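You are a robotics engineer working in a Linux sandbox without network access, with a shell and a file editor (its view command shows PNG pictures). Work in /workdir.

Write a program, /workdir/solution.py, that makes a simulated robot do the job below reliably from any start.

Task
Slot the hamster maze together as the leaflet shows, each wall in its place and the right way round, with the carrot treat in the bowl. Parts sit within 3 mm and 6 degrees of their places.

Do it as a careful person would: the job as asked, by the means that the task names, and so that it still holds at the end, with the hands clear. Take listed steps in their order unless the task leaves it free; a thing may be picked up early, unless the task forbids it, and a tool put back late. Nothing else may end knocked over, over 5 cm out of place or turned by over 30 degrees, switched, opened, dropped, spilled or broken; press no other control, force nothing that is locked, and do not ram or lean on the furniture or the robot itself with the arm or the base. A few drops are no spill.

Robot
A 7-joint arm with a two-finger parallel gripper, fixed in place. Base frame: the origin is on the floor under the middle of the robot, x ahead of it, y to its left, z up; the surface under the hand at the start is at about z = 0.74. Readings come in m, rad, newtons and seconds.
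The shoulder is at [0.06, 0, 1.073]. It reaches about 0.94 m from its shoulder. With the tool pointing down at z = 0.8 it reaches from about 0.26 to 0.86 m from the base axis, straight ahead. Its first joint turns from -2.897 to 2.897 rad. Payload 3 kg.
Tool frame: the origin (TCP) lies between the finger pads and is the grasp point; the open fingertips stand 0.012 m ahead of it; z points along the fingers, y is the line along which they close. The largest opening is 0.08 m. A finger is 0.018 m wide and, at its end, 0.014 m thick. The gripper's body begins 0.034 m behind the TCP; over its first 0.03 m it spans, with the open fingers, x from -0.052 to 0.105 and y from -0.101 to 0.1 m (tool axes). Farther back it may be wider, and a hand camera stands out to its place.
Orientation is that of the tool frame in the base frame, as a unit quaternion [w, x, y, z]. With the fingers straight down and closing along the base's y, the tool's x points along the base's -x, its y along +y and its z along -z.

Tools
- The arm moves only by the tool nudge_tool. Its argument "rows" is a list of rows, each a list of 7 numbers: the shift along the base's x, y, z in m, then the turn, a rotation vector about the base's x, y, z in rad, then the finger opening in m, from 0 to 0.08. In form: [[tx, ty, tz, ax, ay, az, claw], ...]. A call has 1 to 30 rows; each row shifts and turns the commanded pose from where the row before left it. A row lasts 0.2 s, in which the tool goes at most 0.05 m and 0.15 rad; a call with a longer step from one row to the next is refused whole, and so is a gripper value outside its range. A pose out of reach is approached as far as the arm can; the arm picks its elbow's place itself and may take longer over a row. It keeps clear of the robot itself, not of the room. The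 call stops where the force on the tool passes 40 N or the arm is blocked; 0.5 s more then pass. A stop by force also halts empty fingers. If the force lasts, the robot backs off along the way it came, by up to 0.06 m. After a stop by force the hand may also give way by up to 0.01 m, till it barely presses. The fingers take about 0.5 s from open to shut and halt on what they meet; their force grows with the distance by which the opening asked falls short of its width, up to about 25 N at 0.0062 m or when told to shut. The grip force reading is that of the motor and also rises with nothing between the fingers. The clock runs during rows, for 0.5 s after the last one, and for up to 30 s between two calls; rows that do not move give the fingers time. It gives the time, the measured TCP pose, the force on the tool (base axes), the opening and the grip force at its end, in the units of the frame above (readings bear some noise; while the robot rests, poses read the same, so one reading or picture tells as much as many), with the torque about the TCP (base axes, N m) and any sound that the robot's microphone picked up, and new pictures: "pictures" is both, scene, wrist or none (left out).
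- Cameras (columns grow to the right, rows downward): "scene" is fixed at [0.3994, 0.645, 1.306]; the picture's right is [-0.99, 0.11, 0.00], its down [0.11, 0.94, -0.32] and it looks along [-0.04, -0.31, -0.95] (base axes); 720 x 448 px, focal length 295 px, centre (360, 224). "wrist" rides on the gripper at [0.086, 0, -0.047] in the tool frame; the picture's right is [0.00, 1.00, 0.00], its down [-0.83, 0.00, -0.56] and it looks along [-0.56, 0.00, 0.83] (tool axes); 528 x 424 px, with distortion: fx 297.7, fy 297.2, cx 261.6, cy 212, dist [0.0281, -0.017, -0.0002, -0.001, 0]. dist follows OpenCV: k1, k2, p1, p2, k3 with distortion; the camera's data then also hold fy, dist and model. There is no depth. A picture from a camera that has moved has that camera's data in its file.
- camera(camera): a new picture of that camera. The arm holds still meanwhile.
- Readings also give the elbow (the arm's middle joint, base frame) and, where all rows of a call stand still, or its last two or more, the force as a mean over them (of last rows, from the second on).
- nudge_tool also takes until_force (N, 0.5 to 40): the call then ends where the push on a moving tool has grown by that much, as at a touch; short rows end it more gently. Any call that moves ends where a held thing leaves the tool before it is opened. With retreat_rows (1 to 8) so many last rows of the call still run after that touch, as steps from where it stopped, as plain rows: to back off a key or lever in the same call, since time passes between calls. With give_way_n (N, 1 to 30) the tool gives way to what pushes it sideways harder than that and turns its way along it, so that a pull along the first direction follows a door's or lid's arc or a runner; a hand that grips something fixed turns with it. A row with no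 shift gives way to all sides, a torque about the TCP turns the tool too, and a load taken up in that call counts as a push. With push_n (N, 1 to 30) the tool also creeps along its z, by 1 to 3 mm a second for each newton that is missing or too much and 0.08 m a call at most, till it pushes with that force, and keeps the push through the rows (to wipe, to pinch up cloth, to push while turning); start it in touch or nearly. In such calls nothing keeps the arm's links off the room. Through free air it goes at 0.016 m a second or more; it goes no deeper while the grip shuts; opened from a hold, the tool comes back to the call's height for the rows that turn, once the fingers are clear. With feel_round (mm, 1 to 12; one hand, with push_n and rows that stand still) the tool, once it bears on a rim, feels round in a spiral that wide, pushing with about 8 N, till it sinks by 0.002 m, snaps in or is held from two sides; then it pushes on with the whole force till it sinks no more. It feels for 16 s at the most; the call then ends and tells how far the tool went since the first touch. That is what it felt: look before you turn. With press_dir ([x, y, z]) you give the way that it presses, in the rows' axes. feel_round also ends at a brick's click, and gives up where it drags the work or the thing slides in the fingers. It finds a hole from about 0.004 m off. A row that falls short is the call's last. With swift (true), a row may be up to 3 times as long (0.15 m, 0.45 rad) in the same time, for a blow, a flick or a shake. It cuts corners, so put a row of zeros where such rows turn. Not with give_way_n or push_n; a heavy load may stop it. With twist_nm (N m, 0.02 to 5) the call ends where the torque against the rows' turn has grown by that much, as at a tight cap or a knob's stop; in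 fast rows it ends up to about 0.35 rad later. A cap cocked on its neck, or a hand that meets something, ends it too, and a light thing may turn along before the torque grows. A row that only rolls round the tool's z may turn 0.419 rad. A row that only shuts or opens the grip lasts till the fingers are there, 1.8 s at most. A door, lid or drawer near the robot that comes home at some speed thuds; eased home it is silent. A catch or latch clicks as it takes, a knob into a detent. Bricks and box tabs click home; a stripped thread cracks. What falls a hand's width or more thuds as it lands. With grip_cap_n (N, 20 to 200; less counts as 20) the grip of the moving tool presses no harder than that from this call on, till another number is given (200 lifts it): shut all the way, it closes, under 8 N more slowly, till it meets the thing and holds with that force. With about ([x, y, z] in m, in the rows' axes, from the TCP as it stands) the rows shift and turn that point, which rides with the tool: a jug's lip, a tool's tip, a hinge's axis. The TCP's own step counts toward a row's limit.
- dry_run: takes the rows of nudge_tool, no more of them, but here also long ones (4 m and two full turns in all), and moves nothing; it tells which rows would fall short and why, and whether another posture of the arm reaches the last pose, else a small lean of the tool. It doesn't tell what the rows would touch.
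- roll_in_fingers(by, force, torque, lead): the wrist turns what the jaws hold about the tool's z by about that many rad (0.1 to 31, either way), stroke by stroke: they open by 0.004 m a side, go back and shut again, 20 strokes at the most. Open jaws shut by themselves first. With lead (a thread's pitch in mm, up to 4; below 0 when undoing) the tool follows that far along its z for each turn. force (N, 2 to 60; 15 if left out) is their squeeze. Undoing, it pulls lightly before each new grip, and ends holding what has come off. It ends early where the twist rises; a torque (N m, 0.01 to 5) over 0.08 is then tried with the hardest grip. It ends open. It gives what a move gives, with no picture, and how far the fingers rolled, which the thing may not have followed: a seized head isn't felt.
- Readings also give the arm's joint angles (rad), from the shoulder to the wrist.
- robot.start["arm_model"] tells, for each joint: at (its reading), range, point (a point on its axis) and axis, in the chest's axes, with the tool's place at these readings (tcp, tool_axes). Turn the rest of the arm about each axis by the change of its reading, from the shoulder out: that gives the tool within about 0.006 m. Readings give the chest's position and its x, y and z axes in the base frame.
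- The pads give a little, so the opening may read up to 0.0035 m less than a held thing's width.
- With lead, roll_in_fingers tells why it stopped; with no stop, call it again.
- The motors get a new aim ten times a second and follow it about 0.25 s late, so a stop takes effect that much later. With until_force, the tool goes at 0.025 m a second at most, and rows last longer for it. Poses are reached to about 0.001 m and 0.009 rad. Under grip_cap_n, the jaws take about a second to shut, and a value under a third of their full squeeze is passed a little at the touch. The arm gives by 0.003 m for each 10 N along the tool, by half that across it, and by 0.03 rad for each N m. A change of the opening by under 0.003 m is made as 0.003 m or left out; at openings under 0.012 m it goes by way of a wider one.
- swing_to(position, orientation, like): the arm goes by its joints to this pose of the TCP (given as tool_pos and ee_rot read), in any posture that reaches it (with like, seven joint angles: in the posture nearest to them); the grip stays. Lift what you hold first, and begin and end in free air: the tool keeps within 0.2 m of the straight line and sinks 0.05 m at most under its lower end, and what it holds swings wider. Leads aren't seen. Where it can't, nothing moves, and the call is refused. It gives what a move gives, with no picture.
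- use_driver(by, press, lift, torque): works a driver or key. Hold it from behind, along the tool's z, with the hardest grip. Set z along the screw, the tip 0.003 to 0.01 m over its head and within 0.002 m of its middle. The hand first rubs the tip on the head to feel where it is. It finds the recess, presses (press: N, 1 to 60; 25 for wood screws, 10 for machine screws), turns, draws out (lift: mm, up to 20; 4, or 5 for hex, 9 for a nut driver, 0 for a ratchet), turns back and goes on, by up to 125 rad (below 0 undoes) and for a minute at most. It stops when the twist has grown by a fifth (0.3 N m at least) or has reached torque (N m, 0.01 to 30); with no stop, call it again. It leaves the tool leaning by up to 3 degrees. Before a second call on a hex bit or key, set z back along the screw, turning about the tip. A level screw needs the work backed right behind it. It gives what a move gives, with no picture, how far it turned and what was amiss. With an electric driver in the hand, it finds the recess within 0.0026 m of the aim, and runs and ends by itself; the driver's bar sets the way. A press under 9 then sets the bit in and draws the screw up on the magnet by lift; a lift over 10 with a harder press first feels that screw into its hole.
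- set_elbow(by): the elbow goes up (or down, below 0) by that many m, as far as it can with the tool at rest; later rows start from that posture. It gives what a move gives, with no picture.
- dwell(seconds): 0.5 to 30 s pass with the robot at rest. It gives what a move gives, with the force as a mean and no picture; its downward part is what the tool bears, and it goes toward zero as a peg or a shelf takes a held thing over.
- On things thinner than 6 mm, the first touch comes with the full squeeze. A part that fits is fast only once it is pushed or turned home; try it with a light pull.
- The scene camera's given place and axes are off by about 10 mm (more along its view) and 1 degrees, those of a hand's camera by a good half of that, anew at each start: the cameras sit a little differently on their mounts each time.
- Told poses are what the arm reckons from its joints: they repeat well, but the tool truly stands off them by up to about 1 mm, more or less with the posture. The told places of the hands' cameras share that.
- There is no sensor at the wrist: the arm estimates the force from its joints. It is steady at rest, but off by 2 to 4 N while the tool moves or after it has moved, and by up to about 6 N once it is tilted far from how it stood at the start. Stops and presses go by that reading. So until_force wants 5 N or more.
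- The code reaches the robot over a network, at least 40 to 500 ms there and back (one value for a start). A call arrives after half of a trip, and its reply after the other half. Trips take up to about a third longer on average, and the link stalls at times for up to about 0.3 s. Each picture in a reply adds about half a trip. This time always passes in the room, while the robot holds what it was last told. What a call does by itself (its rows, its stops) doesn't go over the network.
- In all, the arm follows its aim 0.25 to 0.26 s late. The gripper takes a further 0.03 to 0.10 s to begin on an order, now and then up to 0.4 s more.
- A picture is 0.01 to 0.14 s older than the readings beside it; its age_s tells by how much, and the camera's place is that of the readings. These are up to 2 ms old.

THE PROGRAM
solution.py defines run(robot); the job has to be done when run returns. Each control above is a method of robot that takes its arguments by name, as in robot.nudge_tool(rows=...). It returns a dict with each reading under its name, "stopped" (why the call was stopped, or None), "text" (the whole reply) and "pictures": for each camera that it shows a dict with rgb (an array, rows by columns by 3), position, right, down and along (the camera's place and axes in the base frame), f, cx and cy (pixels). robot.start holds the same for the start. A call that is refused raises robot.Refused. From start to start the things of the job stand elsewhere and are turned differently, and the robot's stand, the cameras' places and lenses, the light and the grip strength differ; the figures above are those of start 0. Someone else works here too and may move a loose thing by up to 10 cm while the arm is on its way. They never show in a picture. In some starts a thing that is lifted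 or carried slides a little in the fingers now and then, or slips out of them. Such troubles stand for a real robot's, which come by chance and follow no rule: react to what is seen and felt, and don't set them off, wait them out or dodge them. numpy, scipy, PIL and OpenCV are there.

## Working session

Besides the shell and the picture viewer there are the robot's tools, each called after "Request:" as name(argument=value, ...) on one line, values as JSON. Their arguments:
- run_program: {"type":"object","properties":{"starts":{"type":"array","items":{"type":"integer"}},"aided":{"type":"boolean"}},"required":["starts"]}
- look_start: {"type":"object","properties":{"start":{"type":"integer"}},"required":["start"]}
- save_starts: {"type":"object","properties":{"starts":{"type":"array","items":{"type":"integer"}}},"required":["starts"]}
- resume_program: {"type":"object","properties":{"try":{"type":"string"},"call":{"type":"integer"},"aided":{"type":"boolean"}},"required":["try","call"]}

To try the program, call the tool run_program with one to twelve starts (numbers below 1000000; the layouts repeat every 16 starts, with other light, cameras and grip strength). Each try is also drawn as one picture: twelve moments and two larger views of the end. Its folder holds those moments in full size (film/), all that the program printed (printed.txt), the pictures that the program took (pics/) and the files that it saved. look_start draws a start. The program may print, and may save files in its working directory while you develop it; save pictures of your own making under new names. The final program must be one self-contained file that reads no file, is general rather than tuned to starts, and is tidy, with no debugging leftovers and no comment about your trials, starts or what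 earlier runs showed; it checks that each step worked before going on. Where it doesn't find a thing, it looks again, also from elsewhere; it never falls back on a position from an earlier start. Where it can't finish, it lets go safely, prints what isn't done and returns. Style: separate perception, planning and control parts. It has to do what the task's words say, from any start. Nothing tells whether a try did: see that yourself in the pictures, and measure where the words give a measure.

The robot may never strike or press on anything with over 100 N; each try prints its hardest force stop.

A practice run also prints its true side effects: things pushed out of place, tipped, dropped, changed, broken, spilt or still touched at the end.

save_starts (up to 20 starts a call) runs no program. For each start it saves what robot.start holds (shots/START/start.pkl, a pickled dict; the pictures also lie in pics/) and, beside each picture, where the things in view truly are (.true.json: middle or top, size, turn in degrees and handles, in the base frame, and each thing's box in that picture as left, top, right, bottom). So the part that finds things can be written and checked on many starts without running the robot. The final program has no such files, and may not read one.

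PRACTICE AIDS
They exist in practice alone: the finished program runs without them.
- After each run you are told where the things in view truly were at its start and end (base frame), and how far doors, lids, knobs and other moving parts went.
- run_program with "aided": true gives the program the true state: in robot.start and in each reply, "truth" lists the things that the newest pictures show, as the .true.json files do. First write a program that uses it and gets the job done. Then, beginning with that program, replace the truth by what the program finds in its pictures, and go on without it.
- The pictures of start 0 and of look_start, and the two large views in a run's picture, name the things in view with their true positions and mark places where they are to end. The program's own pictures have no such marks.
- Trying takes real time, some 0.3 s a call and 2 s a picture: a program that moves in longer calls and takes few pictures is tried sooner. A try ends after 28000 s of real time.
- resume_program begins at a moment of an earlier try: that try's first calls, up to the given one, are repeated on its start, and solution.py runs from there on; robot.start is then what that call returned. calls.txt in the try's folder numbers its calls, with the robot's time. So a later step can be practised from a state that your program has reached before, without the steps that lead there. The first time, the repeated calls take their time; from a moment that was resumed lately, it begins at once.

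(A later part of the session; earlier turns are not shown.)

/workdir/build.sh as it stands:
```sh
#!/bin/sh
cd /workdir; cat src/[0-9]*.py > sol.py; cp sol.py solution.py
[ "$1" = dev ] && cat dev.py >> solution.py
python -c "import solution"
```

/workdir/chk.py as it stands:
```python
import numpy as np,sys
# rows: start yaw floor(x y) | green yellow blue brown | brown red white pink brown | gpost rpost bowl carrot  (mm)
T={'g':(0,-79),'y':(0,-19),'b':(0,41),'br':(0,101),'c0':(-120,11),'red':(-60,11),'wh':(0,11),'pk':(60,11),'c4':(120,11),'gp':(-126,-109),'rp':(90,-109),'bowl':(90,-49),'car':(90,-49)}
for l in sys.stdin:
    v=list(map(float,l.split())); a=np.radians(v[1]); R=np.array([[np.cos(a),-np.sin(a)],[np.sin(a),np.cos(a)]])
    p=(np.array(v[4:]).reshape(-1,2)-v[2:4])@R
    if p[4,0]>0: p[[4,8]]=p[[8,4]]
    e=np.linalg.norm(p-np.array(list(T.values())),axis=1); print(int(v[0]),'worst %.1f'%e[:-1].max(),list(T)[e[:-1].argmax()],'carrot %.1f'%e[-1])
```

```bash
cd /workdir && awk '/^   #/{n=substr($1,2)+0} n>=84 && n<=130' runs/078_start272/log.txt | cut -c1-135; awk '/^   #/{n=substr($1,2)+0} n>=196 && n<=212' runs/078_start272/log.txt | cut -c1-135; grep -n "aims" src/*; grep -n "^def place_in_slot" -A32 src/40_parts.py
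```

```text
   #84 nudge t147 at[-262.5  -39.    60. ] off[ 0.6  0.  -1. ] [ 0.1 -0.1 -0. ] F[ 0.6 -1.1 -0.4] gap 4.1 q3 0.37 w-0.3,0.6 
   #85 nudge t149 at[-262.4  -39.6  160.3] off[ 0.6 -0.6 -0.7] [-0. -0. -0.] F[ 0.1 -1.1  1.1] gap 4.1 q3 0.47 w-0.2,0.8 
  pic33 measure False slid [0. 0. 0.] [0. 0. 0.]
>> blue long wall: it slid in the fingers
 rack
   #87 nudge t152 at[-260.7  -33.7  212.1] off[ 1.5  0.1 -0. ] [-0.   0.1 -0. ] F[-0.6 -3.   1.3] gap 4.1 q3 0.49 w-0.1,0.9 
   #88 nudge t153 at[-263.1  -33.7  212.2] off[-0.9  0.1  0.1] [-0.   0.1 -0. ] F[-1.5 -1.9  1.5] gap 4.1 q3 0.49 w-0.1,0.9 
   #89 nudge t157 at[-262.7  -34.2  124.2] off[-0.5 -0.4 76.5] [-0.   0.1 -0. ] F[-1.8 -0.6  2.2] gap 4.1 q3 0.45 w-0.2,0.7 
   #90 nudge t160 at[-263.1  -33.7   71.6] off[-0.9  0.1 23.9] [-0.1  0.3 -0. ] F[-0.1 -1.3  3.8] gap 4.1 q3 0.37 w-0.3,0.6 TOUCH
   #91 nudge t163 at[-263.1  -33.    71. ] off[ 0.   0.7 -0.6] [-0.1 -0.1  0. ] F[-0.4 -3.8 10.1] gap 4.1 q3 0.37 w-0.3,0.6 
   #93 nudge t165 at[-263.   -34.1   75.9] off[ 0.1 -1.1  0.9] [ 0.2 -0.4  0. ] F[-1.8 -1.3 -0.2] gap 4.1 q3 0.37 w-0.3,0.6 
  pic35 measure True slid [-0.1  0.  -0.1] [ 0.  -0.1  0. ]
  sight c[-303.   -34.3   43.7] yaw -0.0 roll -0.1 pitch -0.2 
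   #95 nudge t166 at[-262.5  -38.7   75.7] off[ 0.6 -0.9  1.5] [ 0.  -0.6 -0. ] F[-1.1 -0.8 -0.1] gap 4.1 q3 0.37 w-0.3,0.6 
  pic36 measure True slid [-0.1  0.  -0.1] [ 0.  -0.1  0. ]
  sight c[-302.3  -39.    43.6] yaw 0.0 roll -0.1 pitch -0.2 
   #97 nudge t168 at[-263.4  -38.3   74.7] off[ 0.3 -0.4  1.2] [ 0.1 -0.3 -0. ] F[-1.4 -1.   3. ] gap 4.1 q3 0.38 w-0.3,0.6 
  pic37 measure True slid [-0.1  0.  -0.1] [ 0.  -0.1  0. ]
  sight c[-303.4  -38.4   42.7] yaw 0.0 roll 0.1 pitch 0.3 
   #99 nudge t170 at[-263.1  -39.7   74.6] off[ 0.4 -1.3  0.7] [ 0.2 -0.1 -0. ] F[-1.2 -0.4  2. ] gap 4.1 q3 0.38 w-0.3,0.6 
   #100 nudge t173 at[-262.6  -39.1   57.1] off[ 0.8 -0.7  5.1] [ 0.2 -0.1 -0. ] F[-1.4 -0.8  3.7] gap 4.1 q3 0.36 w-0.3,0.5 TOUCH
  pic38 measure True slid [-0.1  0.  -0. ] [ 0. -0.  0.]
  sight c[-302.6  -39.1   25. ] yaw -0.0 roll 0.1 pitch 0.1 
  rises [ 0.3 -0.2]
   #102 nudge t174 at[-262.6  -39.1   57.1] off[0. 0. 0.] [0. 0. 0.] F[-1.5 -1.2  3.6] gap 12.9 q3 0.36 w-0.3,0.5 
   #103 nudge t176 at[-262.7  -38.5   97. ] off[-0.1  0.6 -0.1] [ 0. -0.  0.] F[-1.7 -1.8 -0.3] gap 12.9 q3 0.41 w-0.3,0.6 
   #104 nudge t180 at[-64.3 -68.1 300.7] off[-0.5 -0.2  0.1] [-0.2 -0.2  0.1] F[-1.1 -0.6 -0.4] gap 12.9 q3 0.25 w0.3,1.2 
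   #106 nudge t183 at[-239.    38.2  308.4] off[-0.5  0.1 -0.2] [-0.3 -0.  -0.1] F[-0.4 -2.2  0.6] gap 12.9 q3 0.38 w-0.3,1.9 
 overview pics 39 40
   #108 nudge t186 at[-303.3   -4.7  187.2] off[-0.3 -0.5 -0. ] [-0.   0.1 -0.1] F[ 0.3 -0.4  1.9] gap 12.9 q3 0.47 w-0.2,0.9 
 in slot pic41 [-304.4  -39.   -16. ] 0.41
 take c[-304.4  -39.    25. ] yaw 0.0 roll 0.0 pitch -0.0 hold [40.  0. 62.] lean -0 
   #110 nudge t191 at[-265.3  -39.    88.2] off[-1.   0.   0.2] [-0.  -0.3 -0.2] F[-2.4 -2.4  3.1] gap 24.1 q3 0.64 w-0.5,0.7 
   #111 nudge t194 at[-265.5  -38.6   46.7] off[-1.2  0.4  0.7] [-0.  -0.3 -0. ] F[-1.1 -1.4  2.3] gap 24.1 q3 0.56 w-0.6,0.6 
   #112 nudge t195 at[-265.5  -38.7   46.8] off[-1.1  0.3  0.8] [-0.  -0.3 -0. ] F[ 0.1 -1.9  2.2] gap 4.1 q3 0.57 w-0.6,0.6 
   #114 nudge t196 at[-265.7  -38.9   61.3] off[-1.3  0.1  0.3] [-0.  -0.4 -0.2] F[-0.7 -2.3 -0. ] gap 4.1 q3 0.59 w-0.5,0.6 
   #115 nudge t198 at[-265.3  -38.8  161.6] off[-1.   0.2  0.6] [-0.  -0.3 -0. ] F[-1.4 -1.4 -0.6] gap 4.1 q3 0.75 w-0.3,0.8 
  pic43 measure True slid [0. 0. 0.] [0. 0. 0.]
   #117 nudge t202 at[ 37.8  41.1 113.5] off[-1.1  0.1  0.5] [-0.   0.  -0.2] F[-2.5 -1.1  1.9] gap 4.1 q3 0.53 w-0.4,0.8 
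  pic44 measure True slid [0. 0. 0.] [0. 0. 0.]
  sight c[-1.4 41.3 91.4] yaw -0.1 roll -0.1 pitch -0.0 
   #119 nudge t205 at[39.  40.7 67. ] off[-1.2 -0.1  0.4] [-0.1  0.  -0.3] F[-0.7 -1.7  1.8] gap 4.1 q3 0.48 w-0.4,0.7 
  pic45 measure True slid [0. 0. 0.] [0. 0. 0.]
  sight c[-0.  40.6 45. ] yaw -0.1 roll -0.1 pitch -0.0 
   #121 nudge t207 at[39.5 41.3 67.1] off[-0.8  0.1  0.5] [-0.2  0.  -0.4] F[-2.8 -1.8  1.9] gap 4.1 q3 0.48 w-0.4,0.7 
  pic46 measure True slid [0. 0. 0.] [0. 0. 0.]
  sight c[ 0.5 41.4 45. ] yaw -0.1 roll -0.1 pitch -0.0 
   #123 nudge t209 at[39.  40.5 67.3] off[-0.8 -0.3  0.7] [-0.3  0.   0. ] F[-1.3 -1.1  1.6] gap 4.1 q3 0.48 w-0.4,0.7 
   #124 nudge t211 at[38.9 41.  62.9] off[-1.   0.1 16.9] [-0.2 -0.1  0.1] F[-2.  -1.4  3.1] gap 4.1 q3 0.48 w-0.5,0.7 TOUCH
  pic47 measure True slid [-0.1  0.  -0. ] [ 0. -0.  0.]
  sight c[-0.1 40.6 40.6] yaw 0.4 roll -0.1 pitch 0.0 
  rises [11.7 11.6]
   #126 nudge t213 at[38.6 41.2 61.7] off[-0.3  0.3 -1.2] [ 0.2 -0.5 -0.2] F[-0.8 -2.7  5.3] gap 4.1 q3 0.47 w-0.5,0.7 
   #127 nudge t215 at[38.7 41.2 61.7] off[ 0.1 -0.1 15.7] [-0.   0.1 -0. ] F[-0.7 -2.8  2.9] gap 4.1 q3 0.47 w-0.5,0.7 TOUCH
  pic48 measure True slid [0.3 0.  0.2] [0.  0.3 0. ]
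  sight c[-0.3 41.1 38.9] yaw 0.2 roll 0.1 pitch -0.7 
  rises [ 8.3 11.6]
   #129 nudge t218 at[38.8 41.4 61.6] off[ 0.1  0.2 -0.1] [ 0. -0.  0.] F[-1.4 -2.7  6.2] gap 4.1 q3 0.47 w-0.5,0.7 
   #130 nudge t219 at[38.7 41.5 61.5] off[-0.1  0.1 15.5] [-0.   0.1 -0. ] F[-0.1 -0.6  3.4] gap 4.1 q3 0.47 w-0.5,0.7 TOUCH
  pic49 measure True slid [0.5 0.  0.3] [0.  0.5 0. ]
  sight c[-0.2 41.3 38.7] yaw 0.3 roll 0.1 pitch -0.8 
  rises [ 7.7 11.6]
   #196 nudge t293 at[36.6 41.5 58.4] off[-0.1  0.1 12.8] [ 0.2 -0.2 -0.1] F[-1.3 -4.   3.8] gap 4.1 q3 0.52 w-0.4,0.7 TOUCH
  pic75 measure True slid [7.7 0.  3.6] [0.  6.6 0. ]
  sight c[-1.4 41.2 35.2] yaw 0.0 roll 0.2 pitch -2.3 
  rises [ 0.9 11.6]
   #198 nudge t295 at[37.2 41.  77.2] off[ 0.6 -0.6 -0.4] [-0.2  0.7  0.1] F[-1.1 -2.2 -1. ] gap 4.1 q3 0.55 w-0.4,0.7 
  pic76 measure True slid [7.8 0.  3.6] [0.  6.7 0. ]
  sight c[-1.4 40.7 54.5] yaw 0.1 roll -0.0 pitch -1.7 
   #200 nudge t297 at[37.3 41.7 66.9] off[-0.3 -0.2 -0. ] [0.  0.3 0.3] F[-0.7 -3.   2.2] gap 4.1 q3 0.55 w-0.3,0.7 
  pic77 measure True slid [7.8 0.  3.6] [0.  6.7 0. ]
  sight c[-1.2 41.1 44.9] yaw 0.1 roll 0.2 pitch -0.3 
   #202 nudge t298 at[38.6 41.  66.7] off[ 0.6 -0.7 -0.1] [-0.2  0.3  0.3] F[-1.4 -1.8  3.6] gap 4.1 q3 0.55 w-0.3,0.7 
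  pic78 measure True slid [7.8 0.  3.7] [0.  6.8 0. ]
  sight c[-0.5 40.6 44.9] yaw 0.1 roll -0.2 pitch -0.1 
   #204 nudge t300 at[37.8 41.7 66.7] off[ 0.3 -0.3 -0.1] [-0.2  0.5  0.3] F[-1.   0.3  1.6] gap 4.1 q3 0.56 w-0.3,0.7 
   #205 nudge t302 at[36.9 41.8 61.2] off[-0.5 -0.1 15.6] [-0.2  0.4  0.3] F[-1.3 -2.3  2.1] gap 4.1 q3 0.55 w-0.3,0.7 TOUCH
  pic79 measure True slid [7.8 0.  3.6] [0.  6.8 0. ]
  sight c[-2.1 41.5 39.6] yaw 0.1 roll -0.0 pitch 0.2 
  rises [11.1 10.2]
   #207 nudge t304 at[36.6 41.4 60.4] off[-0.3 -0.4 -0.8] [-0.1 -0.2 -0.1] F[-3.8 -4.   4.8] gap 4.1 q3 0.55 w-0.4,0.7 
   #208 nudge t307 at[36.9 41.1 50.9] off[ 0.3 -0.3  5.4] [ 0.2  0.1 -0. ] F[-0.7 -1.7  3.5] gap 4.1 q3 0.54 w-0.4,0.7 TOUCH
  pic80 measure True slid [7.8 0.  3.6] [0.  6.8 0. ]
  sight c[-2.3 41.1 29. ] yaw -0.1 roll 0.1 pitch 0.1 
  rises [ 0.3 -0.3]
   #210 nudge t309 at[36.9 41.1 50.9] off[0. 0. 0.] [0. 0. 0.] F[-0.1 -1.3  2.7] gap 12.9 q3 0.54 w-0.4,0.7 
   #211 nudge t311 at[36.9 41.4 90.3] off[ 0.   0.3 -0.6] [-0. -0. -0.] F[-0.1 -1.3 -0. ] gap 12.9 q3 0.58 w-0.3,0.8 
   #212 nudge t315 at[-64.3 -68.1 300.2] off[-0.5 -0.2 -0.4] [0.1 0.2 0.1] F[ 0.5 -3.2  1.3] gap 12.9 q3 0.61 w0.3,1.2 
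src/20_kit.py:74:    slide down in them by about `sag`. `aims` are the offsets (mm along and across the jaws) at which it is offered
src/20_kit.py:79:    aims = (0, 0), (0, 0), (0, 0.7), (0, -0.7), (1, 0), (-1, 0)
src/20_kit.py:103:    aims = (0, 0), (1.2, 0), (-1.2, 0), (2.2, 0), (0.6, 0.9), (0.6, -0.9), (-2.2, 0), (3.3, 0), (-3.3, 0)
src/70_job.py:373:        for along, across in np.array(part.aims) * MM:
312:def place_in_slot(views, shape, slot):
313-    """Finds how far along its slot a racked wall stands, by its ends and slits. Also gives their share found."""
314-    profile = wall_profile(shape)
315-    profile = profile.only((profile.along[:, 2] > 0.5) & (profile.points[:, 2] > RAIL_Z - BOARD_Z))
316-    starts = [slot @ pose(shift * MM * EX) for shift in range(-36, 37, 6)]
317-    found, share = fit_pose([cue for view in views for cue in wall_cues(view, shape, profile)], starts,
318-                            (0.005, 0.0003, 0, 0.01, 0, 0), np.zeros(3), (4, 2))
319-    return slot @ pose((inverse(slot) @ found)[0, 3] * EX), share
320-
321-
322-def still_there(wall, views, before):
323-    """Whether a wall stands in the slot it came from: its edges and its upper band show there as they did before."""
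324-    shape, changes = wall.shape, []
325-    for view, then in zip(views, before):
326-        points = face_points(wall.rest, view.eye, np.add.outer(shape.bays, np.arange(-0.024, 0.025, 0.004)).ravel(),
327-                             np.linspace(shape.door_height + 0.004, shape.height - 0.004, 6))
328-        now, earlier = (np.log(np.maximum(each.colours(points), 0) + 10) - np.log(np.median(each.picture.rgb) + 10)
329-                        for each in (view, then))
330-        changes += list(np.abs(now - earlier).max(axis=1)[view.shows(points) & then.shows(points)])
331-    share, earlier_share = (place_in_slot(each, shape, slot_at(wall.rest))[1] for each in (views, before))
332-    return np.sum(np.array(changes) < 0.2) > 0.3 * len(changes) and share > 0.65 * earlier_share
333-
334-
335-def painted(wall, rgb):
336-    """How much colours look like a wall's paint (0 to 1)."""
337-    paint = np.array(PAINTS[wall.colour])
338-    misfit = np.min([np.linalg.norm(hues(rgb) - gloss * paint, axis=-1) for gloss in (0.55, 0.8, 1.1)], axis=0)
339-    return np.exp(-(misfit / (0.2 + 0.15 * np.linalg.norm(paint))) ** 4)
340-
341-
342-def new_paint(wall, view, before):
343-    """For each pixel, how much it looks like a wall's paint and unlike the same place in an earlier view (0 to 1).
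344-
```

```bash
cd /workdir && ./build.sh && cp solution.py old/solution_plain_079.py && python lint.py 120 && sed -n 1,40p solution.py && grep -n "class HeldWall" -A58 solution.py && grep -n "open(\|pickle\|truth\|_log\|import " solution.py
```

```text
unused run
local likeliest {'row'}
local measure {'view'}
long []
"""Slots the hamster maze together as its leaflet shows.

Parts of this file: the kit's geometry, perception, planning, control, and the job itself.
Lengths are in m. Poses are 4 x 4 matrices. The board frame has its origin in the middle of the
maze floor's top face, x along the grooves (toward the bowl's seat), y toward the leaflet, z up.
"""
from dataclasses import dataclass
from functools import cache, partial
from itertools import islice, pairwise, product
from typing import Callable

import cv2
import numpy as np
from scipy import ndimage
from scipy.optimize import least_squares, linear_sum_assignment, linprog
from scipy.spatial.transform import Rotation

MM = 0.001
DEG = np.pi / 180
EX, EY, EZ = np.eye(3)


class Trouble(Exception):
    """A step did not work."""


def pose(position=(0, 0, 0), rotvec=(0, 0, 0)):
    result = np.eye(4)
    result[:3, :3] = cv2.Rodrigues(np.asarray(rotvec, float))[0]
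    result[:3, 3] = position
    return result


def inverse(frame):
    result = np.eye(4)
    result[:3, :3] = frame[:3, :3].T
    result[:3, 3] = -frame[:3, :3].T @ frame[:3, 3]
    return result


1205:class HeldWall(Held):
1206-    """Follows a wall in the fingers by the pattern of its corrugated top edge, which the camera sees from close by."""
1207-
1208-    NEAREST_SEEN = 0.0215
1209-
1210-    def __init__(self, part, in_hand, view):
1211-        super().__init__(part, in_hand)
1212-        shape = part.shape
1213-        self.camera = inverse(view.tool) @ view.eye
1214-        xs = np.arange(-shape.half + 0.003, shape.half - 0.003, 0.0004)
1215-        self.strip = np.stack(np.meshgrid(xs, np.array([-1.1, 0, 1.1]) * MM, shape.height), axis=-1)[:, :, 0]
1216-        pixels = view.picture.project(self.camera, apply(self.gripped, self.strip))
1217-        keep = view.picture.contains(pixels[1], 6) & (np.abs(xs - self.pivot[0]) > 0.014)
1218-        if shape is LONG:
1219-            keep &= np.min(np.abs(xs[:, None] - shape.slots), axis=1) > 0.006
1220-        self.strip = self.strip[:, keep]
1221-        self.slip = np.zeros(3)
1222-        self.pattern, self.seen = self.read(view.picture, self.slip[None])
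1223-
1224-    def read(self, picture, slips):
1225-        """The top edge's pattern for each slip (along, up, turn), and where the picture shows it."""
1226-        x, y, z = np.moveaxis(self.strip - self.pivot, -1, 0)
1227-        along, up, turn = slips.T[..., None, None]
1228-        cos, sin = np.cos(turn), np.sin(turn)
1229-        points = np.stack(np.broadcast_arrays(along + cos * x + sin * z, y, up - sin * x + cos * z), axis=-1)
1230-        points = apply(inverse(self.camera) @ self.gripped, points + self.pivot)
1231-        pixels = picture.project(np.eye(4), points)
1232-        grey = np.log(cv2.GaussianBlur(picture.rgb.sum(axis=2), (0, 0), 1.0) + 20)
1233-        values = sample(grey, pixels.reshape(len(slips), -1, 2)).reshape(pixels.shape[:-1])
1234-        return values, picture.contains(pixels) & (points[..., 2] > self.NEAREST_SEEN)
1235-
1236-    def likeness(self, picture, slips):
1237-        def detail(values):
1238-            smooth, weight = ndimage.gaussian_filter1d(np.array([values * seen, 1.0 * seen]), 12, axis=3)
1239-            return (values - smooth / (weight + 1e-9)) * seen
1240-
1241-        values, seen = self.read(picture, slips)
1242-        seen &= self.seen
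1243-        a, b = detail(values), detail(self.pattern)
1244-        match = np.sum(a * b, axis=(1, 2)) / np.sqrt(np.sum(a * a, axis=(1, 2)) * np.sum(b * b, axis=(1, 2)) + 1e-9)
1245-        return match * np.minimum(seen.sum(axis=(1, 2)) / max(self.seen.sum(), 1) + 0.25, 1)
1246-
1247-    def measure(self, view):
1248-        def best(slips):
1249-            likeness = self.likeness(view.picture, slips)
1250-            score = likeness - np.minimum(0.03 * np.linalg.norm(slips[:, :2], axis=1) / MM, 0.06)
1251-            return slips[np.argmax(score)], likeness[np.argmax(score)]
1252-
1253-        slip, likeness = best(np.vstack([grid([0], [0], np.arange(-6, 6, 0.1) * DEG), self.slip]))
1254-        for scale in (0.4, 0.3, 0.3, 0.2, 0.1, 0.05):
1255-            slip, likeness = best(slip + scale * grid(*[np.arange(-2, 3)] * 3) * (MM, MM, DEG))
1256-        if likeness < 0.75 or np.abs(slip[:2]).max() > 0.002:
1257-            self.allow_for_swing()
1258-            return False
1259-        self.slip, self.in_hand = slip, self.slid(*slip)
1260-        return True
1261-
1262-
1263-def follow(part, view):
7:from dataclasses import dataclass
8:from functools import cache, partial
9:from itertools import islice, pairwise, product
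10:from typing import Callable
12:import cv2
13:import numpy as np
14:from scipy import ndimage
15:from scipy.optimize import least_squares, linear_sum_assignment, linprog
16:from scipy.spatial.transform import Rotation
```

Request:
run_program(starts=[274,275,276,277,278,279,280,281,282,283,284,285])

```text
start 274: the program ran to its end; ended at 610 s after 367 calls; force stops 0; side effects: none; picture: runs/079_start274/film.png
truly, at the start (base frame, m): green long wall middle [0.575, 0.176, 0.79], turned -90.0 degrees; yellow long wall middle [0.675, 0.176, 0.79], turned -90.0 degrees; blue long wall middle [0.525, 0.176, 0.79], turned -90.0 degrees; brown long wall middle [0.625, 0.176, 0.79], turned -90.0 degrees; brown cross wall middle [0.58, -0.357, 0.784], turned -90.0 degrees; red cross wall middle [0.58, -0.447, 0.784], turned -90.0 degrees; white cross wall middle [0.58, -0.312, 0.784], turned -90.0 degrees; pink cross wall middle [0.58, -0.402, 0.784], turned -90.0 degrees; brown cross wall middle [0.58, -0.492, 0.784], turned -90.0 degrees; green marker post middle [0.455, 0.233, 0.809], turned -90.0 degrees; red marker post middle [0.455, 0.173, 0.809], turned -90.0 degrees; treat bowl middle [0.369, 0.029, 0.753], turned -140.0 degrees; carrot treat middle [0.403, -0.283, 0.756], turned -6.0 degrees; hamster maze work board middle [0.55, -0.107, 0.752], turned -90.0 degrees; maze floor middle [0.564, -0.127, 0.757], turned -90.0 degrees; leaflet middle [0.888, -0.159, 0.873], turned -100.0 degrees
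truly, at the end (base frame, m): green long wall middle [0.485, -0.127, 0.794], turned -90.0 degrees; yellow long wall middle [0.545, -0.127, 0.794], turned -90.0 degrees; blue long wall middle [0.605, -0.127, 0.794], turned -90.0 degrees; brown long wall middle [0.665, -0.127, 0.794], turned -90.0 degrees; brown cross wall middle [0.576, -0.007, 0.8], turned -90.0 degrees; red cross wall middle [0.575, -0.067, 0.8], turned -90.0 degrees; white cross wall middle [0.575, -0.127, 0.8], turned -90.0 degrees; pink cross wall middle [0.576, -0.187, 0.8], turned -90.0 degrees; brown cross wall middle [0.576, -0.247, 0.8], turned -90.0 degrees; green marker post middle [0.455, -0.001, 0.813], turned -166.0 degrees; red marker post middle [0.455, -0.217, 0.813], turned -167.0 degrees; treat bowl middle [0.515, -0.217, 0.766], turned -140.0 degrees; carrot treat middle [0.515, -0.218, 0.765], turned 1.0 degrees; maze floor middle [0.564, -0.127, 0.757], turned -90.0 degrees; hamster maze work board middle [0.55, -0.107, 0.752], turned -90.0 degrees; leaflet middle [0.888, -0.159, 0.873], turned -100.0 degrees
The maze is complete.

start 275: the program ran to its end; ended at 675 s after 395 calls; force stops 0; side effects: none; picture: runs/079_start275/film.png
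truly, at the start (base frame, m): green long wall middle [0.388, 0.566, 0.79], turned -45.0 degrees; yellow long wall middle [0.459, 0.637, 0.79], turned -45.0 degrees; blue long wall middle [0.353, 0.531, 0.79], turned -45.0 degrees; brown long wall middle [0.424, 0.602, 0.79], turned -45.0 degrees; brown cross wall middle [0.769, 0.193, 0.784], turned -45.0 degrees; red cross wall middle [0.832, 0.129, 0.784], turned -45.0 degrees; white cross wall middle [0.737, 0.225, 0.784], turned -45.0 degrees; pink cross wall middle [0.8, 0.161, 0.784], turned -45.0 degrees; brown cross wall middle [0.864, 0.098, 0.784], turned -45.0 degrees; green marker post middle [0.263, 0.522, 0.809], turned -45.0 degrees; red marker post middle [0.305, 0.479, 0.809], turned -45.0 degrees; treat bowl middle [0.311, 0.359, 0.758], turned -20.0 degrees; carrot treat middle [0.624, 0.034, 0.747], turned -176.0 degrees; maze floor middle [0.595, 0.344, 0.757], turned -45.0 degrees
truly, at the end (base frame, m): green long wall middle [0.539, 0.289, 0.794], turned -45.0 degrees; yellow long wall middle [0.581, 0.331, 0.794], turned -45.0 degrees; blue long wall middle [0.624, 0.373, 0.794], turned -45.0 degrees; brown long wall middle [0.667, 0.416, 0.794], turned -45.0 degrees; brown cross wall middle [0.518, 0.437, 0.8], turned -45.0 degrees; red cross wall middle [0.56, 0.395, 0.8], turned -45.0 degrees; white cross wall middle [0.602, 0.352, 0.8], turned -45.0 degrees; pink cross wall middle [0.645, 0.309, 0.8], turned -45.0 degrees; brown cross wall middle [0.688, 0.267, 0.8], turned -45.0 degrees; green marker post middle [0.429, 0.357, 0.813], turned -123.0 degrees; red marker post middle [0.581, 0.204, 0.813], turned -103.0 degrees; treat bowl middle [0.624, 0.246, 0.766], turned 13.0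 degrees; carrot treat middle [0.623, 0.244, 0.765], turned 147.0 degrees; maze floor middle [0.595, 0.345, 0.757], turned -45.0 degrees; hamster maze work board middle [0.571, 0.349, 0.752], turned -45.0 degrees; leaflet middle [0.786, 0.563, 0.873], turned -45.0 degrees
The maze is complete.

start 276: the program ran to its end; ended at 822 s after 411 calls; force stops 0; side effects: none; picture: runs/079_start276/film.png
truly, at the start (base frame, m): green long wall middle [0.459, 0.496, 0.79], turned -45.0 degrees; yellow long wall middle [0.53, 0.566, 0.79], turned -45.0 degrees; blue long wall middle [0.424, 0.46, 0.79], turned -45.0 degrees; brown long wall middle [0.494, 0.531, 0.79], turned -45.0 degrees; brown cross wall middle [0.839, 0.122, 0.784], turned -45.0 degrees; red cross wall middle [0.903, 0.059, 0.784], turned -45.0 degrees; white cross wall middle [0.808, 0.154, 0.784], turned -45.0 degrees; pink cross wall middle [0.871, 0.091, 0.784], turned -45.0 degrees; brown cross wall middle [0.935, 0.027, 0.784], turned -45.0 degrees; green marker post middle [0.334, 0.451, 0.809], turned -45.0 degrees; red marker post middle [0.376, 0.409, 0.809], turned -45.0 degrees; treat bowl middle [0.453, 0.305, 0.762], turned -140.0 degrees; carrot treat middle [0.733, 0.112, 0.756], turned -51.0 degrees
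truly, at the end (base frame, m): green long wall middle [0.61, 0.218, 0.794], turned -45.0 degrees; yellow long wall middle [0.652, 0.26, 0.794], turned -45.0 degrees; blue long wall middle [0.695, 0.302, 0.794], turned -45.0 degrees; brown long wall middle [0.738, 0.345, 0.794], turned -45.0 degrees; brown cross wall middle [0.588, 0.366, 0.8], turned -45.0 degrees; red cross wall middle [0.631, 0.323, 0.8], turned -45.0 degrees; white cross wall middle [0.673, 0.281, 0.8], turned -45.0 degrees; pink cross wall middle [0.716, 0.238, 0.8], turned -45.0 degrees; brown cross wall middle [0.759, 0.197, 0.8], turned -45.0 degrees; green marker post middle [0.499, 0.285, 0.813], turned -102.0 degrees; red marker post middle [0.652, 0.133, 0.813], turned -90.0 degrees; treat bowl middle [0.695, 0.174, 0.766], turned -78.0 degrees; carrot treat middle [0.694, 0.175, 0.765], turned -41.0 degrees; maze floor middle [0.666, 0.273, 0.757], turned -45.0 degrees; hamster maze work board middle [0.641, 0.278, 0.752], turned -45.0 degrees; leaflet middle [0.888, 0.497, 0.873], turned -40.0 degrees
The maze is complete.

start 277: the program ran to its end; ended at 563 s after 337 calls; force stops 0; side effects: none; picture: runs/079_start277/film.png
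truly, at the start (base frame, m): green long wall middle [0.424, 0.531, 0.79], turned -45.0 degrees; yellow long wall middle [0.494, 0.602, 0.79], turned -45.0 degrees; blue long wall middle [0.388, 0.496, 0.79], turned -45.0 degrees; brown long wall middle [0.459, 0.566, 0.79], turned -45.0 degrees; brown cross wall middle [0.804, 0.158, 0.784], turned -45.0 degrees; red cross wall middle [0.868, 0.094, 0.784], turned -45.0 degrees; white cross wall middle [0.772, 0.189, 0.784], turned -45.0 degrees; pink cross wall middle [0.836, 0.126, 0.784], turned -45.0 degrees; brown cross wall middle [0.899, 0.062, 0.784], turned -45.0 degrees; green marker post middle [0.298, 0.486, 0.809], turned -45.0 degrees; red marker post middle [0.341, 0.444, 0.809], turned -45.0 degrees; treat bowl middle [0.326, 0.337, 0.757], turned 36.0 degrees; carrot treat middle [0.639, 0.058, 0.756], turned -175.0 degrees; maze floor middle [0.63, 0.309, 0.757], turned -45.0 degrees; hamster maze work board middle [0.606, 0.313, 0.752], turned -45.0 degrees
truly, at the end (base frame, m): green long wall middle [0.574, 0.253, 0.794], turned -45.0 degrees; yellow long wall middle [0.617, 0.296, 0.794], turned -45.0 degrees; blue long wall middle [0.66, 0.338, 0.794], turned -45.0 degrees; brown long wall middle [0.702, 0.38, 0.794], turned -45.0 degrees; brown cross wall middle [0.554, 0.402, 0.8], turned -45.0 degrees; red cross wall middle [0.596, 0.36, 0.8], turned -45.0 degrees; white cross wall middle [0.638, 0.317, 0.8], turned -45.0 degrees; pink cross wall middle [0.681, 0.275, 0.8], turned -45.0 degrees; brown cross wall middle [0.724, 0.232, 0.8], turned -45.0 degrees; green marker post middle [0.464, 0.321, 0.813], turned -103.0 degrees; red marker post middle [0.617, 0.168, 0.813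], turned -90.0 degrees; treat bowl middle [0.659, 0.211, 0.766], turned 81.0 degrees; carrot treat middle [0.66, 0.211, 0.765], turned -136.0 degrees; maze floor middle [0.63, 0.309, 0.757], turned -45.0 degrees; hamster maze work board middle [0.606, 0.313, 0.752], turned -45.0 degrees; leaflet middle [0.867, 0.498, 0.873], turned -51.0 degrees
The maze is complete.

start 278: the program ran to its end; ended at 797 s after 362 calls; force stops 0; side effects: none; picture: runs/079_start278/film.png
truly, at the start (base frame, m): green long wall middle [0.424, 0.531, 0.79], turned -45.0 degrees; yellow long wall middle [0.494, 0.602, 0.79], turned -45.0 degrees; blue long wall middle [0.388, 0.496, 0.79], turned -45.0 degrees; brown long wall middle [0.459, 0.566, 0.79], turned -45.0 degrees; brown cross wall middle [0.804, 0.158, 0.784], turned -45.0 degrees; red cross wall middle [0.868, 0.094, 0.784], turned -45.0 degrees; white cross wall middle [0.772, 0.189, 0.784], turned -45.0 degrees; pink cross wall middle [0.836, 0.126, 0.784], turned -45.0 degrees; brown cross wall middle [0.899, 0.062, 0.784], turned -45.0 degrees; green marker post middle [0.298, 0.486, 0.809], turned -45.0 degrees; red marker post middle [0.341, 0.444, 0.809], turned -45.0 degrees; treat bowl middle [0.317, 0.345, 0.757], turned 131.0 degrees; carrot treat middle [0.622, 0.081, 0.756], turned 142.0 degrees
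truly, at the end (base frame, m): green long wall middle [0.574, 0.253, 0.794], turned -45.0 degrees; yellow long wall middle [0.617, 0.296, 0.794], turned -45.0 degrees; blue long wall middle [0.659, 0.338, 0.794], turned -45.0 degrees; brown long wall middle [0.701, 0.381, 0.794], turned -45.0 degrees; brown cross wall middle [0.553, 0.402, 0.8], turned -45.0 degrees; red cross wall middle [0.596, 0.359, 0.8], turned -45.0 degrees; white cross wall middle [0.637, 0.317, 0.8], turned -45.0 degrees; pink cross wall middle [0.681, 0.275, 0.8], turned -45.0 degrees; brown cross wall middle [0.722, 0.232, 0.8], turned -45.0 degrees; green marker post middle [0.464, 0.319, 0.814], turned -101.0 degrees; red marker post middle [0.617, 0.168, 0.813], turned -89.0 degrees; treat bowl middle [0.659, 0.211, 0.766], turned 166.0 degrees; carrot treat middle [0.659, 0.212, 0.765], turned 136.0 degrees; maze floor middle [0.63, 0.309, 0.757], turned -45.0 degrees; hamster maze work board middle [0.606, 0.313, 0.752], turned -45.0 degrees; leaflet middle [0.834, 0.507, 0.873], turned -49.0 degrees
brown cross wall: the fingers met something at the brown cross wall
The maze is complete.

start 279: the program ran to its end; ended at 889 s after 431 calls; force stops 0; side effects: none; picture: runs/079_start279/film.png
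truly, at the start (base frame, m): green long wall middle [0.388, 0.566, 0.79], turned -45.0 degrees; yellow long wall middle [0.459, 0.637, 0.79], turned -45.0 degrees; blue long wall middle [0.353, 0.531, 0.79], turned -45.0 degrees; brown long wall middle [0.424, 0.602, 0.79], turned -45.0 degrees; brown cross wall middle [0.769, 0.193, 0.784], turned -45.0 degrees; red cross wall middle [0.832, 0.129, 0.784], turned -45.0 degrees; white cross wall middle [0.737, 0.225, 0.784], turned -45.0 degrees; pink cross wall middle [0.8, 0.161, 0.784], turned -45.0 degrees; brown cross wall middle [0.864, 0.098, 0.784], turned -45.0 degrees; green marker post middle [0.263, 0.522, 0.809], turned -45.0 degrees; red marker post middle [0.305, 0.479, 0.809], turned -45.0 degrees; treat bowl middle [0.35, 0.445, 0.762], turned 90.0 degrees; carrot treat middle [0.618, 0.075, 0.756], turned -4.0 degrees; hamster maze work board middle [0.571, 0.349, 0.752], turned -45.0 degrees; maze floor middle [0.595, 0.344, 0.757], turned -45.0 degrees
truly, at the end (base frame, m): green long wall middle [0.539, 0.288, 0.794], turned -45.0 degrees; yellow long wall middle [0.581, 0.331, 0.794], turned -45.0 degrees; blue long wall middle [0.624, 0.373, 0.794], turned -45.0 degrees; brown long wall middle [0.666, 0.416, 0.794], turned -45.0 degrees; brown cross wall middle [0.517, 0.436, 0.8], turned -45.0 degrees; red cross wall middle [0.56, 0.394, 0.8], turned -45.0 degrees; white cross wall middle [0.602, 0.352, 0.8], turned -45.0 degrees; pink cross wall middle [0.645, 0.31, 0.8], turned -45.0 degrees; brown cross wall middle [0.688, 0.267, 0.8], turned -45.0 degrees; green marker post middle [0.428, 0.356, 0.814], turned -123.0 degrees; red marker post middle [0.582, 0.204, 0.813], turned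 -101.0 degrees; treat bowl middle [0.624, 0.246, 0.766], turned -15.0 degrees; carrot treat middle [0.624, 0.246, 0.765], turned 45.0 degrees; maze floor middle [0.595, 0.344, 0.757], turned -45.0 degrees; hamster maze work board middle [0.571, 0.349, 0.752], turned -45.0 degrees; leaflet middle [0.807, 0.573, 0.873], turned -41.0 degrees
green long wall: it slipped out of the fingers
The maze is complete.

start 280: the program ran to its end; ended at 542 s after 339 calls; force stops 0; side effects: none; picture: runs/079_start280/film.png
truly, at the start (base frame, m): green long wall middle [0.424, 0.531, 0.79], turned -45.0 degrees; yellow long wall middle [0.494, 0.602, 0.79], turned -45.0 degrees; blue long wall middle [0.388, 0.496, 0.79], turned -45.0 degrees; brown long wall middle [0.459, 0.566, 0.79], turned -45.0 degrees; brown cross wall middle [0.804, 0.158, 0.784], turned -45.0 degrees; red cross wall middle [0.868, 0.094, 0.784], turned -45.0 degrees; white cross wall middle [0.772, 0.189, 0.784], turned -45.0 degrees; pink cross wall middle [0.836, 0.126, 0.784], turned -45.0 degrees; brown cross wall middle [0.899, 0.062, 0.784], turned -45.0 degrees; green marker post middle [0.298, 0.486, 0.809], turned -45.0 degrees; red marker post middle [0.341, 0.444, 0.809], turned -45.0 degrees; treat bowl middle [0.346, 0.383, 0.762], turned 90.0 degrees; carrot treat middle [0.607, 0.127, 0.756], turned -9.0 degrees
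truly, at the end (base frame, m): green long wall middle [0.574, 0.253, 0.794], turned -45.0 degrees; yellow long wall middle [0.617, 0.295, 0.794], turned -45.0 degrees; blue long wall middle [0.659, 0.338, 0.794], turned -45.0 degrees; brown long wall middle [0.702, 0.38, 0.794], turned -45.0 degrees; brown cross wall middle [0.553, 0.401, 0.8], turned -45.0 degrees; red cross wall middle [0.595, 0.359, 0.8], turned -45.0 degrees; white cross wall middle [0.638, 0.316, 0.8], turned -45.0 degrees; pink cross wall middle [0.68, 0.274, 0.8], turned -45.0 degrees; brown cross wall middle [0.723, 0.231, 0.8], turned -45.0 degrees; green marker post middle [0.464, 0.321, 0.813], turned -103.0 degrees; red marker post middle [0.617, 0.168, 0.813], turned -90.0 degrees; treat bowl middle [0.66, 0.211, 0.766], turned 135.0 degrees; carrot treat middle [0.661, 0.21, 0.765], turned -64.0 degrees; maze floor middle [0.63, 0.309, 0.757], turned -45.0 degrees; hamster maze work board middle [0.606, 0.313, 0.752], turned -45.0 degrees; leaflet middle [0.852, 0.479, 0.873], turned -49.0 degrees
The maze is complete.

start 281: the program ran to its end; ended at 603 s after 340 calls; force stops 0; side effects: none; picture: runs/079_start281/film.png
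truly, at the start (base frame, m): green long wall middle [0.317, 0.566, 0.79], turned -45.0 degrees; yellow long wall middle [0.388, 0.637, 0.79], turned -45.0 degrees; blue long wall middle [0.282, 0.531, 0.79], turned -45.0 degrees; brown long wall middle [0.353, 0.602, 0.79], turned -45.0 degrees; brown cross wall middle [0.698, 0.193, 0.784], turned -45.0 degrees; red cross wall middle [0.762, 0.129, 0.784], turned -45.0 degrees; white cross wall middle [0.666, 0.225, 0.784], turned -45.0 degrees; pink cross wall middle [0.73, 0.161, 0.784], turned -45.0 degrees; brown cross wall middle [0.793, 0.098, 0.784], turned -45.0 degrees; green marker post middle [0.192, 0.522, 0.809], turned -45.0 degrees; red marker post middle [0.235, 0.479, 0.809], turned -45.0 degrees; treat bowl middle [0.286, 0.403, 0.762], turned -90.0 degrees; carrot treat middle [0.572, 0.018, 0.747], turned -101.0 degrees
truly, at the end (base frame, m): green long wall middle [0.468, 0.289, 0.794], turned -45.0 degrees; yellow long wall middle [0.511, 0.331, 0.794], turned -45.0 degrees; blue long wall middle [0.553, 0.373, 0.794], turned -45.0 degrees; brown long wall middle [0.596, 0.416, 0.794], turned -45.0 degrees; brown cross wall middle [0.447, 0.437, 0.8], turned -45.0 degrees; red cross wall middle [0.49, 0.395, 0.8], turned -45.0 degrees; white cross wall middle [0.532, 0.352, 0.8], turned -45.0 degrees; pink cross wall middle [0.575, 0.31, 0.8], turned -45.0 degrees; brown cross wall middle [0.617, 0.267, 0.8], turned -45.0 degrees; green marker post middle [0.358, 0.356, 0.814], turned -122.0 degrees; red marker post middle [0.511, 0.204, 0.813], turned -122.0 degrees; treat bowl middle [0.553, 0.246, 0.766], turned -91.0 degrees; carrot treat middle [0.554, 0.244, 0.765], turned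 128.0 degrees; maze floor middle [0.524, 0.344, 0.757], turned -45.0 degrees; hamster maze work board middle [0.5, 0.349, 0.752], turned -45.0 degrees; leaflet middle [0.733, 0.601, 0.873], turned -33.0 degrees
The maze is complete.

start 282: the program ran to its end; ended at 651 s after 339 calls; force stops 0; side effects: none; picture: runs/079_start282/film.png
truly, at the start (base frame, m): green long wall middle [0.353, 0.531, 0.79], turned -45.0 degrees; yellow long wall middle [0.424, 0.602, 0.79], turned -45.0 degrees; blue long wall middle [0.317, 0.496, 0.79], turned -45.0 degrees; brown long wall middle [0.388, 0.566, 0.79], turned -45.0 degrees; brown cross wall middle [0.733, 0.158, 0.784], turned -45.0 degrees; red cross wall middle [0.797, 0.094, 0.784], turned -45.0 degrees; white cross wall middle [0.701, 0.189, 0.784], turned -45.0 degrees; pink cross wall middle [0.765, 0.126, 0.784], turned -45.0 degrees; brown cross wall middle [0.829, 0.062, 0.784], turned -45.0 degrees; green marker post middle [0.228, 0.486, 0.809], turned -45.0 degrees; red marker post middle [0.27, 0.444, 0.809], turned -45.0 degrees; treat bowl middle [0.335, 0.339, 0.762], turned -148.0 degrees; carrot treat middle [0.53, 0.091, 0.756], turned -59.0 degrees; maze floor middle [0.559, 0.309, 0.757], turned -45.0 degrees; hamster maze work board middle [0.535, 0.313, 0.752], turned -45.0 degrees
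truly, at the end (base frame, m): green long wall middle [0.503, 0.254, 0.794], turned -45.0 degrees; yellow long wall middle [0.546, 0.296, 0.794], turned -45.0 degrees; blue long wall middle [0.588, 0.338, 0.794], turned -45.0 degrees; brown long wall middle [0.631, 0.381, 0.794], turned -45.0 degrees; brown cross wall middle [0.482, 0.402, 0.8], turned -45.0 degrees; red cross wall middle [0.525, 0.36, 0.8], turned -45.0 degrees; white cross wall middle [0.568, 0.317, 0.8], turned -45.0 degrees; pink cross wall middle [0.61, 0.275, 0.8], turned -45.0 degrees; brown cross wall middle [0.653, 0.232, 0.8], turned -45.0 degrees; green marker post middle [0.393, 0.321, 0.813], turned -121.0 degrees; red marker post middle [0.546, 0.168, 0.813], turned -103.0 degrees; treat bowl middle [0.589, 0.211, 0.766], turned -163.0 degrees; carrot treat middle [0.588, 0.211, 0.765], turned -44.0 degrees; maze floor middle [0.559, 0.309, 0.757], turned -45.0 degrees; hamster maze work board middle [0.535, 0.313, 0.752], turned -45.0 degrees; leaflet middle [0.793, 0.509, 0.873], turned -35.0 degrees
The maze is complete.

start 283: the program ran to its end; ended at 706 s after 355 calls; force stops 0; side effects: none; picture: runs/079_start283/film.png
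truly, at the start (base frame, m): green long wall middle [0.317, 0.566, 0.79], turned -45.0 degrees; yellow long wall middle [0.388, 0.637, 0.79], turned -45.0 degrees; blue long wall middle [0.282, 0.531, 0.79], turned -45.0 degrees; brown long wall middle [0.353, 0.602, 0.79], turned -45.0 degrees; brown cross wall middle [0.698, 0.193, 0.784], turned -45.0 degrees; red cross wall middle [0.762, 0.129, 0.784], turned -45.0 degrees; white cross wall middle [0.666, 0.225, 0.784], turned -45.0 degrees; pink cross wall middle [0.73, 0.161, 0.784], turned -45.0 degrees; brown cross wall middle [0.793, 0.098, 0.784], turned -45.0 degrees; green marker post middle [0.192, 0.522, 0.809], turned -45.0 degrees; red marker post middle [0.235, 0.479, 0.809], turned -45.0 degrees; treat bowl middle [0.256, 0.433, 0.762], turned -34.0 degrees; carrot treat middle [0.477, 0.153, 0.756], turned -30.0 degrees; maze floor middle [0.524, 0.344, 0.757], turned -45.0 degrees; hamster maze work board middle [0.5, 0.349, 0.752], turned -45.0 degrees
truly, at the end (base frame, m): green long wall middle [0.468, 0.289, 0.794], turned -45.0 degrees; yellow long wall middle [0.51, 0.331, 0.794], turned -45.0 degrees; blue long wall middle [0.553, 0.374, 0.794], turned -45.0 degrees; brown long wall middle [0.595, 0.416, 0.794], turned -45.0 degrees; brown cross wall middle [0.447, 0.437, 0.8], turned -45.0 degrees; red cross wall middle [0.489, 0.395, 0.8], turned -45.0 degrees; white cross wall middle [0.532, 0.352, 0.8], turned -45.0 degrees; pink cross wall middle [0.574, 0.31, 0.8], turned -45.0 degrees; brown cross wall middle [0.616, 0.267, 0.8], turned -45.0 degrees; green marker post middle [0.358, 0.356, 0.814], turned -109.0 degrees; red marker post middle [0.51, 0.204, 0.813],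 turned -123.0 degrees; treat bowl middle [0.553, 0.245, 0.766], turned -140.0 degrees; carrot treat middle [0.553, 0.246, 0.765], turned -45.0 degrees; maze floor middle [0.524, 0.344, 0.757], turned -45.0 degrees; hamster maze work board middle [0.5, 0.349, 0.752], turned -45.0 degrees; leaflet middle [0.767, 0.503, 0.873], turned -40.0 degrees
The maze is complete.

start 284: the program ran to its end; ended at 571 s after 324 calls; force stops 0; side effects: none; picture: runs/079_start284/film.png
truly, at the start (base frame, m): green long wall middle [0.353, 0.602, 0.79], turned -45.0 degrees; yellow long wall middle [0.424, 0.672, 0.79], turned -45.0 degrees; blue long wall middle [0.317, 0.566, 0.79], turned -45.0 degrees; brown long wall middle [0.388, 0.637, 0.79], turned -45.0 degrees; brown cross wall middle [0.733, 0.228, 0.784], turned -45.0 degrees; red cross wall middle [0.797, 0.165, 0.784], turned -45.0 degrees; white cross wall middle [0.701, 0.26, 0.784], turned -45.0 degrees; pink cross wall middle [0.765, 0.197, 0.784], turned -45.0 degrees; brown cross wall middle [0.829, 0.133, 0.784], turned -45.0 degrees; green marker post middle [0.228, 0.557, 0.809], turned -45.0 degrees; red marker post middle [0.27, 0.515, 0.809], turned -45.0 degrees; treat bowl middle [0.329, 0.421, 0.762], turned -71.0 degrees; carrot treat middle [0.537, 0.176, 0.756], turned 49.0 degrees; maze floor middle [0.559, 0.38, 0.757], turned -45.0 degrees
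truly, at the end (base frame, m): green long wall middle [0.504, 0.324, 0.794], turned -45.0 degrees; yellow long wall middle [0.546, 0.366, 0.794], turned -45.0 degrees; blue long wall middle [0.589, 0.409, 0.794], turned -45.0 degrees; brown long wall middle [0.631, 0.451, 0.794], turned -45.0 degrees; brown cross wall middle [0.483, 0.473, 0.8], turned -45.0 degrees; red cross wall middle [0.525, 0.43, 0.8], turned -45.0 degrees; white cross wall middle [0.567, 0.388, 0.8], turned -45.0 degrees; pink cross wall middle [0.611, 0.345, 0.8], turned -45.0 degrees; brown cross wall middle [0.652, 0.303, 0.8], turned -45.0 degrees; green marker post middle [0.393, 0.392, 0.814], turned -110.0 degrees; red marker post middle [0.546, 0.239, 0.813], turned -122.0 degrees; treat bowl middle [0.588, 0.282, 0.766], turned -69.0 degrees; carrot treat middle [0.588, 0.28, 0.765], turned 45.0 degrees; maze floor middle [0.559, 0.38, 0.757], turned -45.0 degrees; hamster maze work board middle [0.535, 0.384, 0.752], turned -45.0 degrees; leaflet middle [0.772, 0.631, 0.873], turned -48.0 degrees
The maze is complete.

start 285: the program ran to its end; ended at 562 s after 345 calls; force stops 0; side effects: none; picture: runs/079_start285/film.png
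truly, at the start (base frame, m): green long wall middle [0.625, 0.226, 0.79], turned -90.0 degrees; yellow long wall middle [0.725, 0.226, 0.79], turned -90.0 degrees; blue long wall middle [0.575, 0.226, 0.79], turned -90.0 degrees; brown long wall middle [0.675, 0.226, 0.79], turned -90.0 degrees; brown cross wall middle [0.63, -0.307, 0.784], turned -90.0 degrees; red cross wall middle [0.63, -0.397, 0.784], turned -90.0 degrees; white cross wall middle [0.63, -0.262, 0.784], turned -90.0 degrees; pink cross wall middle [0.63, -0.352, 0.784], turned -90.0 degrees; brown cross wall middle [0.63, -0.442, 0.784], turned -90.0 degrees; green marker post middle [0.505, 0.283, 0.809], turned -90.0 degrees; red marker post middle [0.505, 0.223, 0.809], turned -90.0 degrees; treat bowl middle [0.482, 0.169, 0.762], turned -143.0 degrees; carrot treat middle [0.418, -0.195, 0.747], turned 121.0 degrees; hamster maze work board middle [0.6, -0.057, 0.752], turned -90.0 degrees; maze floor middle [0.614, -0.077, 0.757], turned -90.0 degrees
truly, at the end (base frame, m): green long wall middle [0.535, -0.077, 0.794], turned -90.0 degrees; yellow long wall middle [0.595, -0.077, 0.794], turned -90.0 degrees; blue long wall middle [0.655, -0.077, 0.794], turned -90.0 degrees; brown long wall middle [0.715, -0.077, 0.794], turned -90.0 degrees; brown cross wall middle [0.626, 0.043, 0.8], turned -90.0 degrees; red cross wall middle [0.626, -0.017, 0.8], turned -90.0 degrees; white cross wall middle [0.626, -0.077, 0.8], turned -90.0 degrees; pink cross wall middle [0.626, -0.137, 0.8], turned -90.0 degrees; brown cross wall middle [0.626, -0.197, 0.8], turned -90.0 degrees; green marker post middle [0.505, 0.048, 0.814], turned -166.0 degrees; red marker post middle [0.505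, -0.167, 0.813], turned -166.0 degrees; treat bowl middle [0.565, -0.167, 0.766], turned -114.0 degrees; carrot treat middle [0.565, -0.166, 0.769], turned -164.0 degrees; maze floor middle [0.614, -0.077, 0.757], turned -90.0 degrees; hamster maze work board middle [0.6, -0.057, 0.752], turned -90.0 degrees; leaflet middle [0.923, -0.163, 0.873], turned -95.0 degrees
The maze is complete.
```

```bash
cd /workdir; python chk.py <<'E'
274 -90 564 -127 485 -127 545 -127 605 -127 665 -127 576 -7 575 -67 575 -127 576 -187 576 -247 455 -1 455 -217 515 -217 515 -218
275 -45 595 345 539 289 581 331 624 373 667 416 518 437 560 395 602 352 645 309 688 267 429 357 581 204 624 246 623 244
276 -45 666 273 610 218 652 260 695 302 738 345 588 366 631 323 673 281 716 238 759 197 499 285 652 133 695 174 694 175
277 -45 630 309 574 253 617 296 660 338 702 380 554 402 596 360 638 317 681 275 724 232 464 321 617 168 659 211 660 211
278 -45 630 309 574 253 617 296 659 338 701 381 553 402 596 359 637 317 681 275 722 232 464 319 617 168 659 211 659 212
279 -45 595 344 539 288 581 331 624 373 666 416 517 436 560 394 602 352 645 310 688 267 428 356 582 204 624 246 624 246
280 -45 630 309 574 253 617 295 659 338 702 380 553 401 595 359 638 316 680 274 723 231 464 321 617 168 660 211 661 210
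281 -45 524 344 468 289 511 331 553 373 596 416 447 437 490 395 532 352 575 310 617 267 358 356 511 204 553 246 554 244
282 -45 559 309 503 254 546 296 588 338 631 381 482 402 525 360 568 317 610 275 653 232 393 321 546 168 589 211 588 211
283 -45 524 344 468 289 510 331 553 374 595 416 447 437 489 395 532 352 574 310 616 267 358 356 510 204 553 245 553 246
284 -45 559 380 504 324 546 366 589 409 631 451 483 473 525 430 567 388 611 345 652 303 393 392 546 239 588 282 588 280
285 -90 614 -77 535 -77 595 -77 655 -77 715 -77 626 43 626 -17 626 -77 626 -137 626 -197 505 48 505 -167 565 -167 565 -166
E
cmp solution.py old/solution_plain_079.py && cmp solution.py runs/079_start285/solution.py && echo same
```

```text
274 worst 1.0 c0 carrot 1.0
275 worst 1.4 pk carrot 2.9
276 worst 1.1 c4 carrot 1.0
277 worst 1.4 c4 carrot 1.0
278 worst 2.0 gp carrot 1.3
279 worst 1.1 c0 carrot 0.3
280 worst 1.0 bowl carrot 2.1
281 worst 1.0 red carrot 2.0
282 worst 1.4 c4 carrot 0.3
283 worst 1.0 b carrot 0.3
284 worst 1.8 pk carrot 1.7
285 worst 1.0 c0 carrot 1.0
same
```

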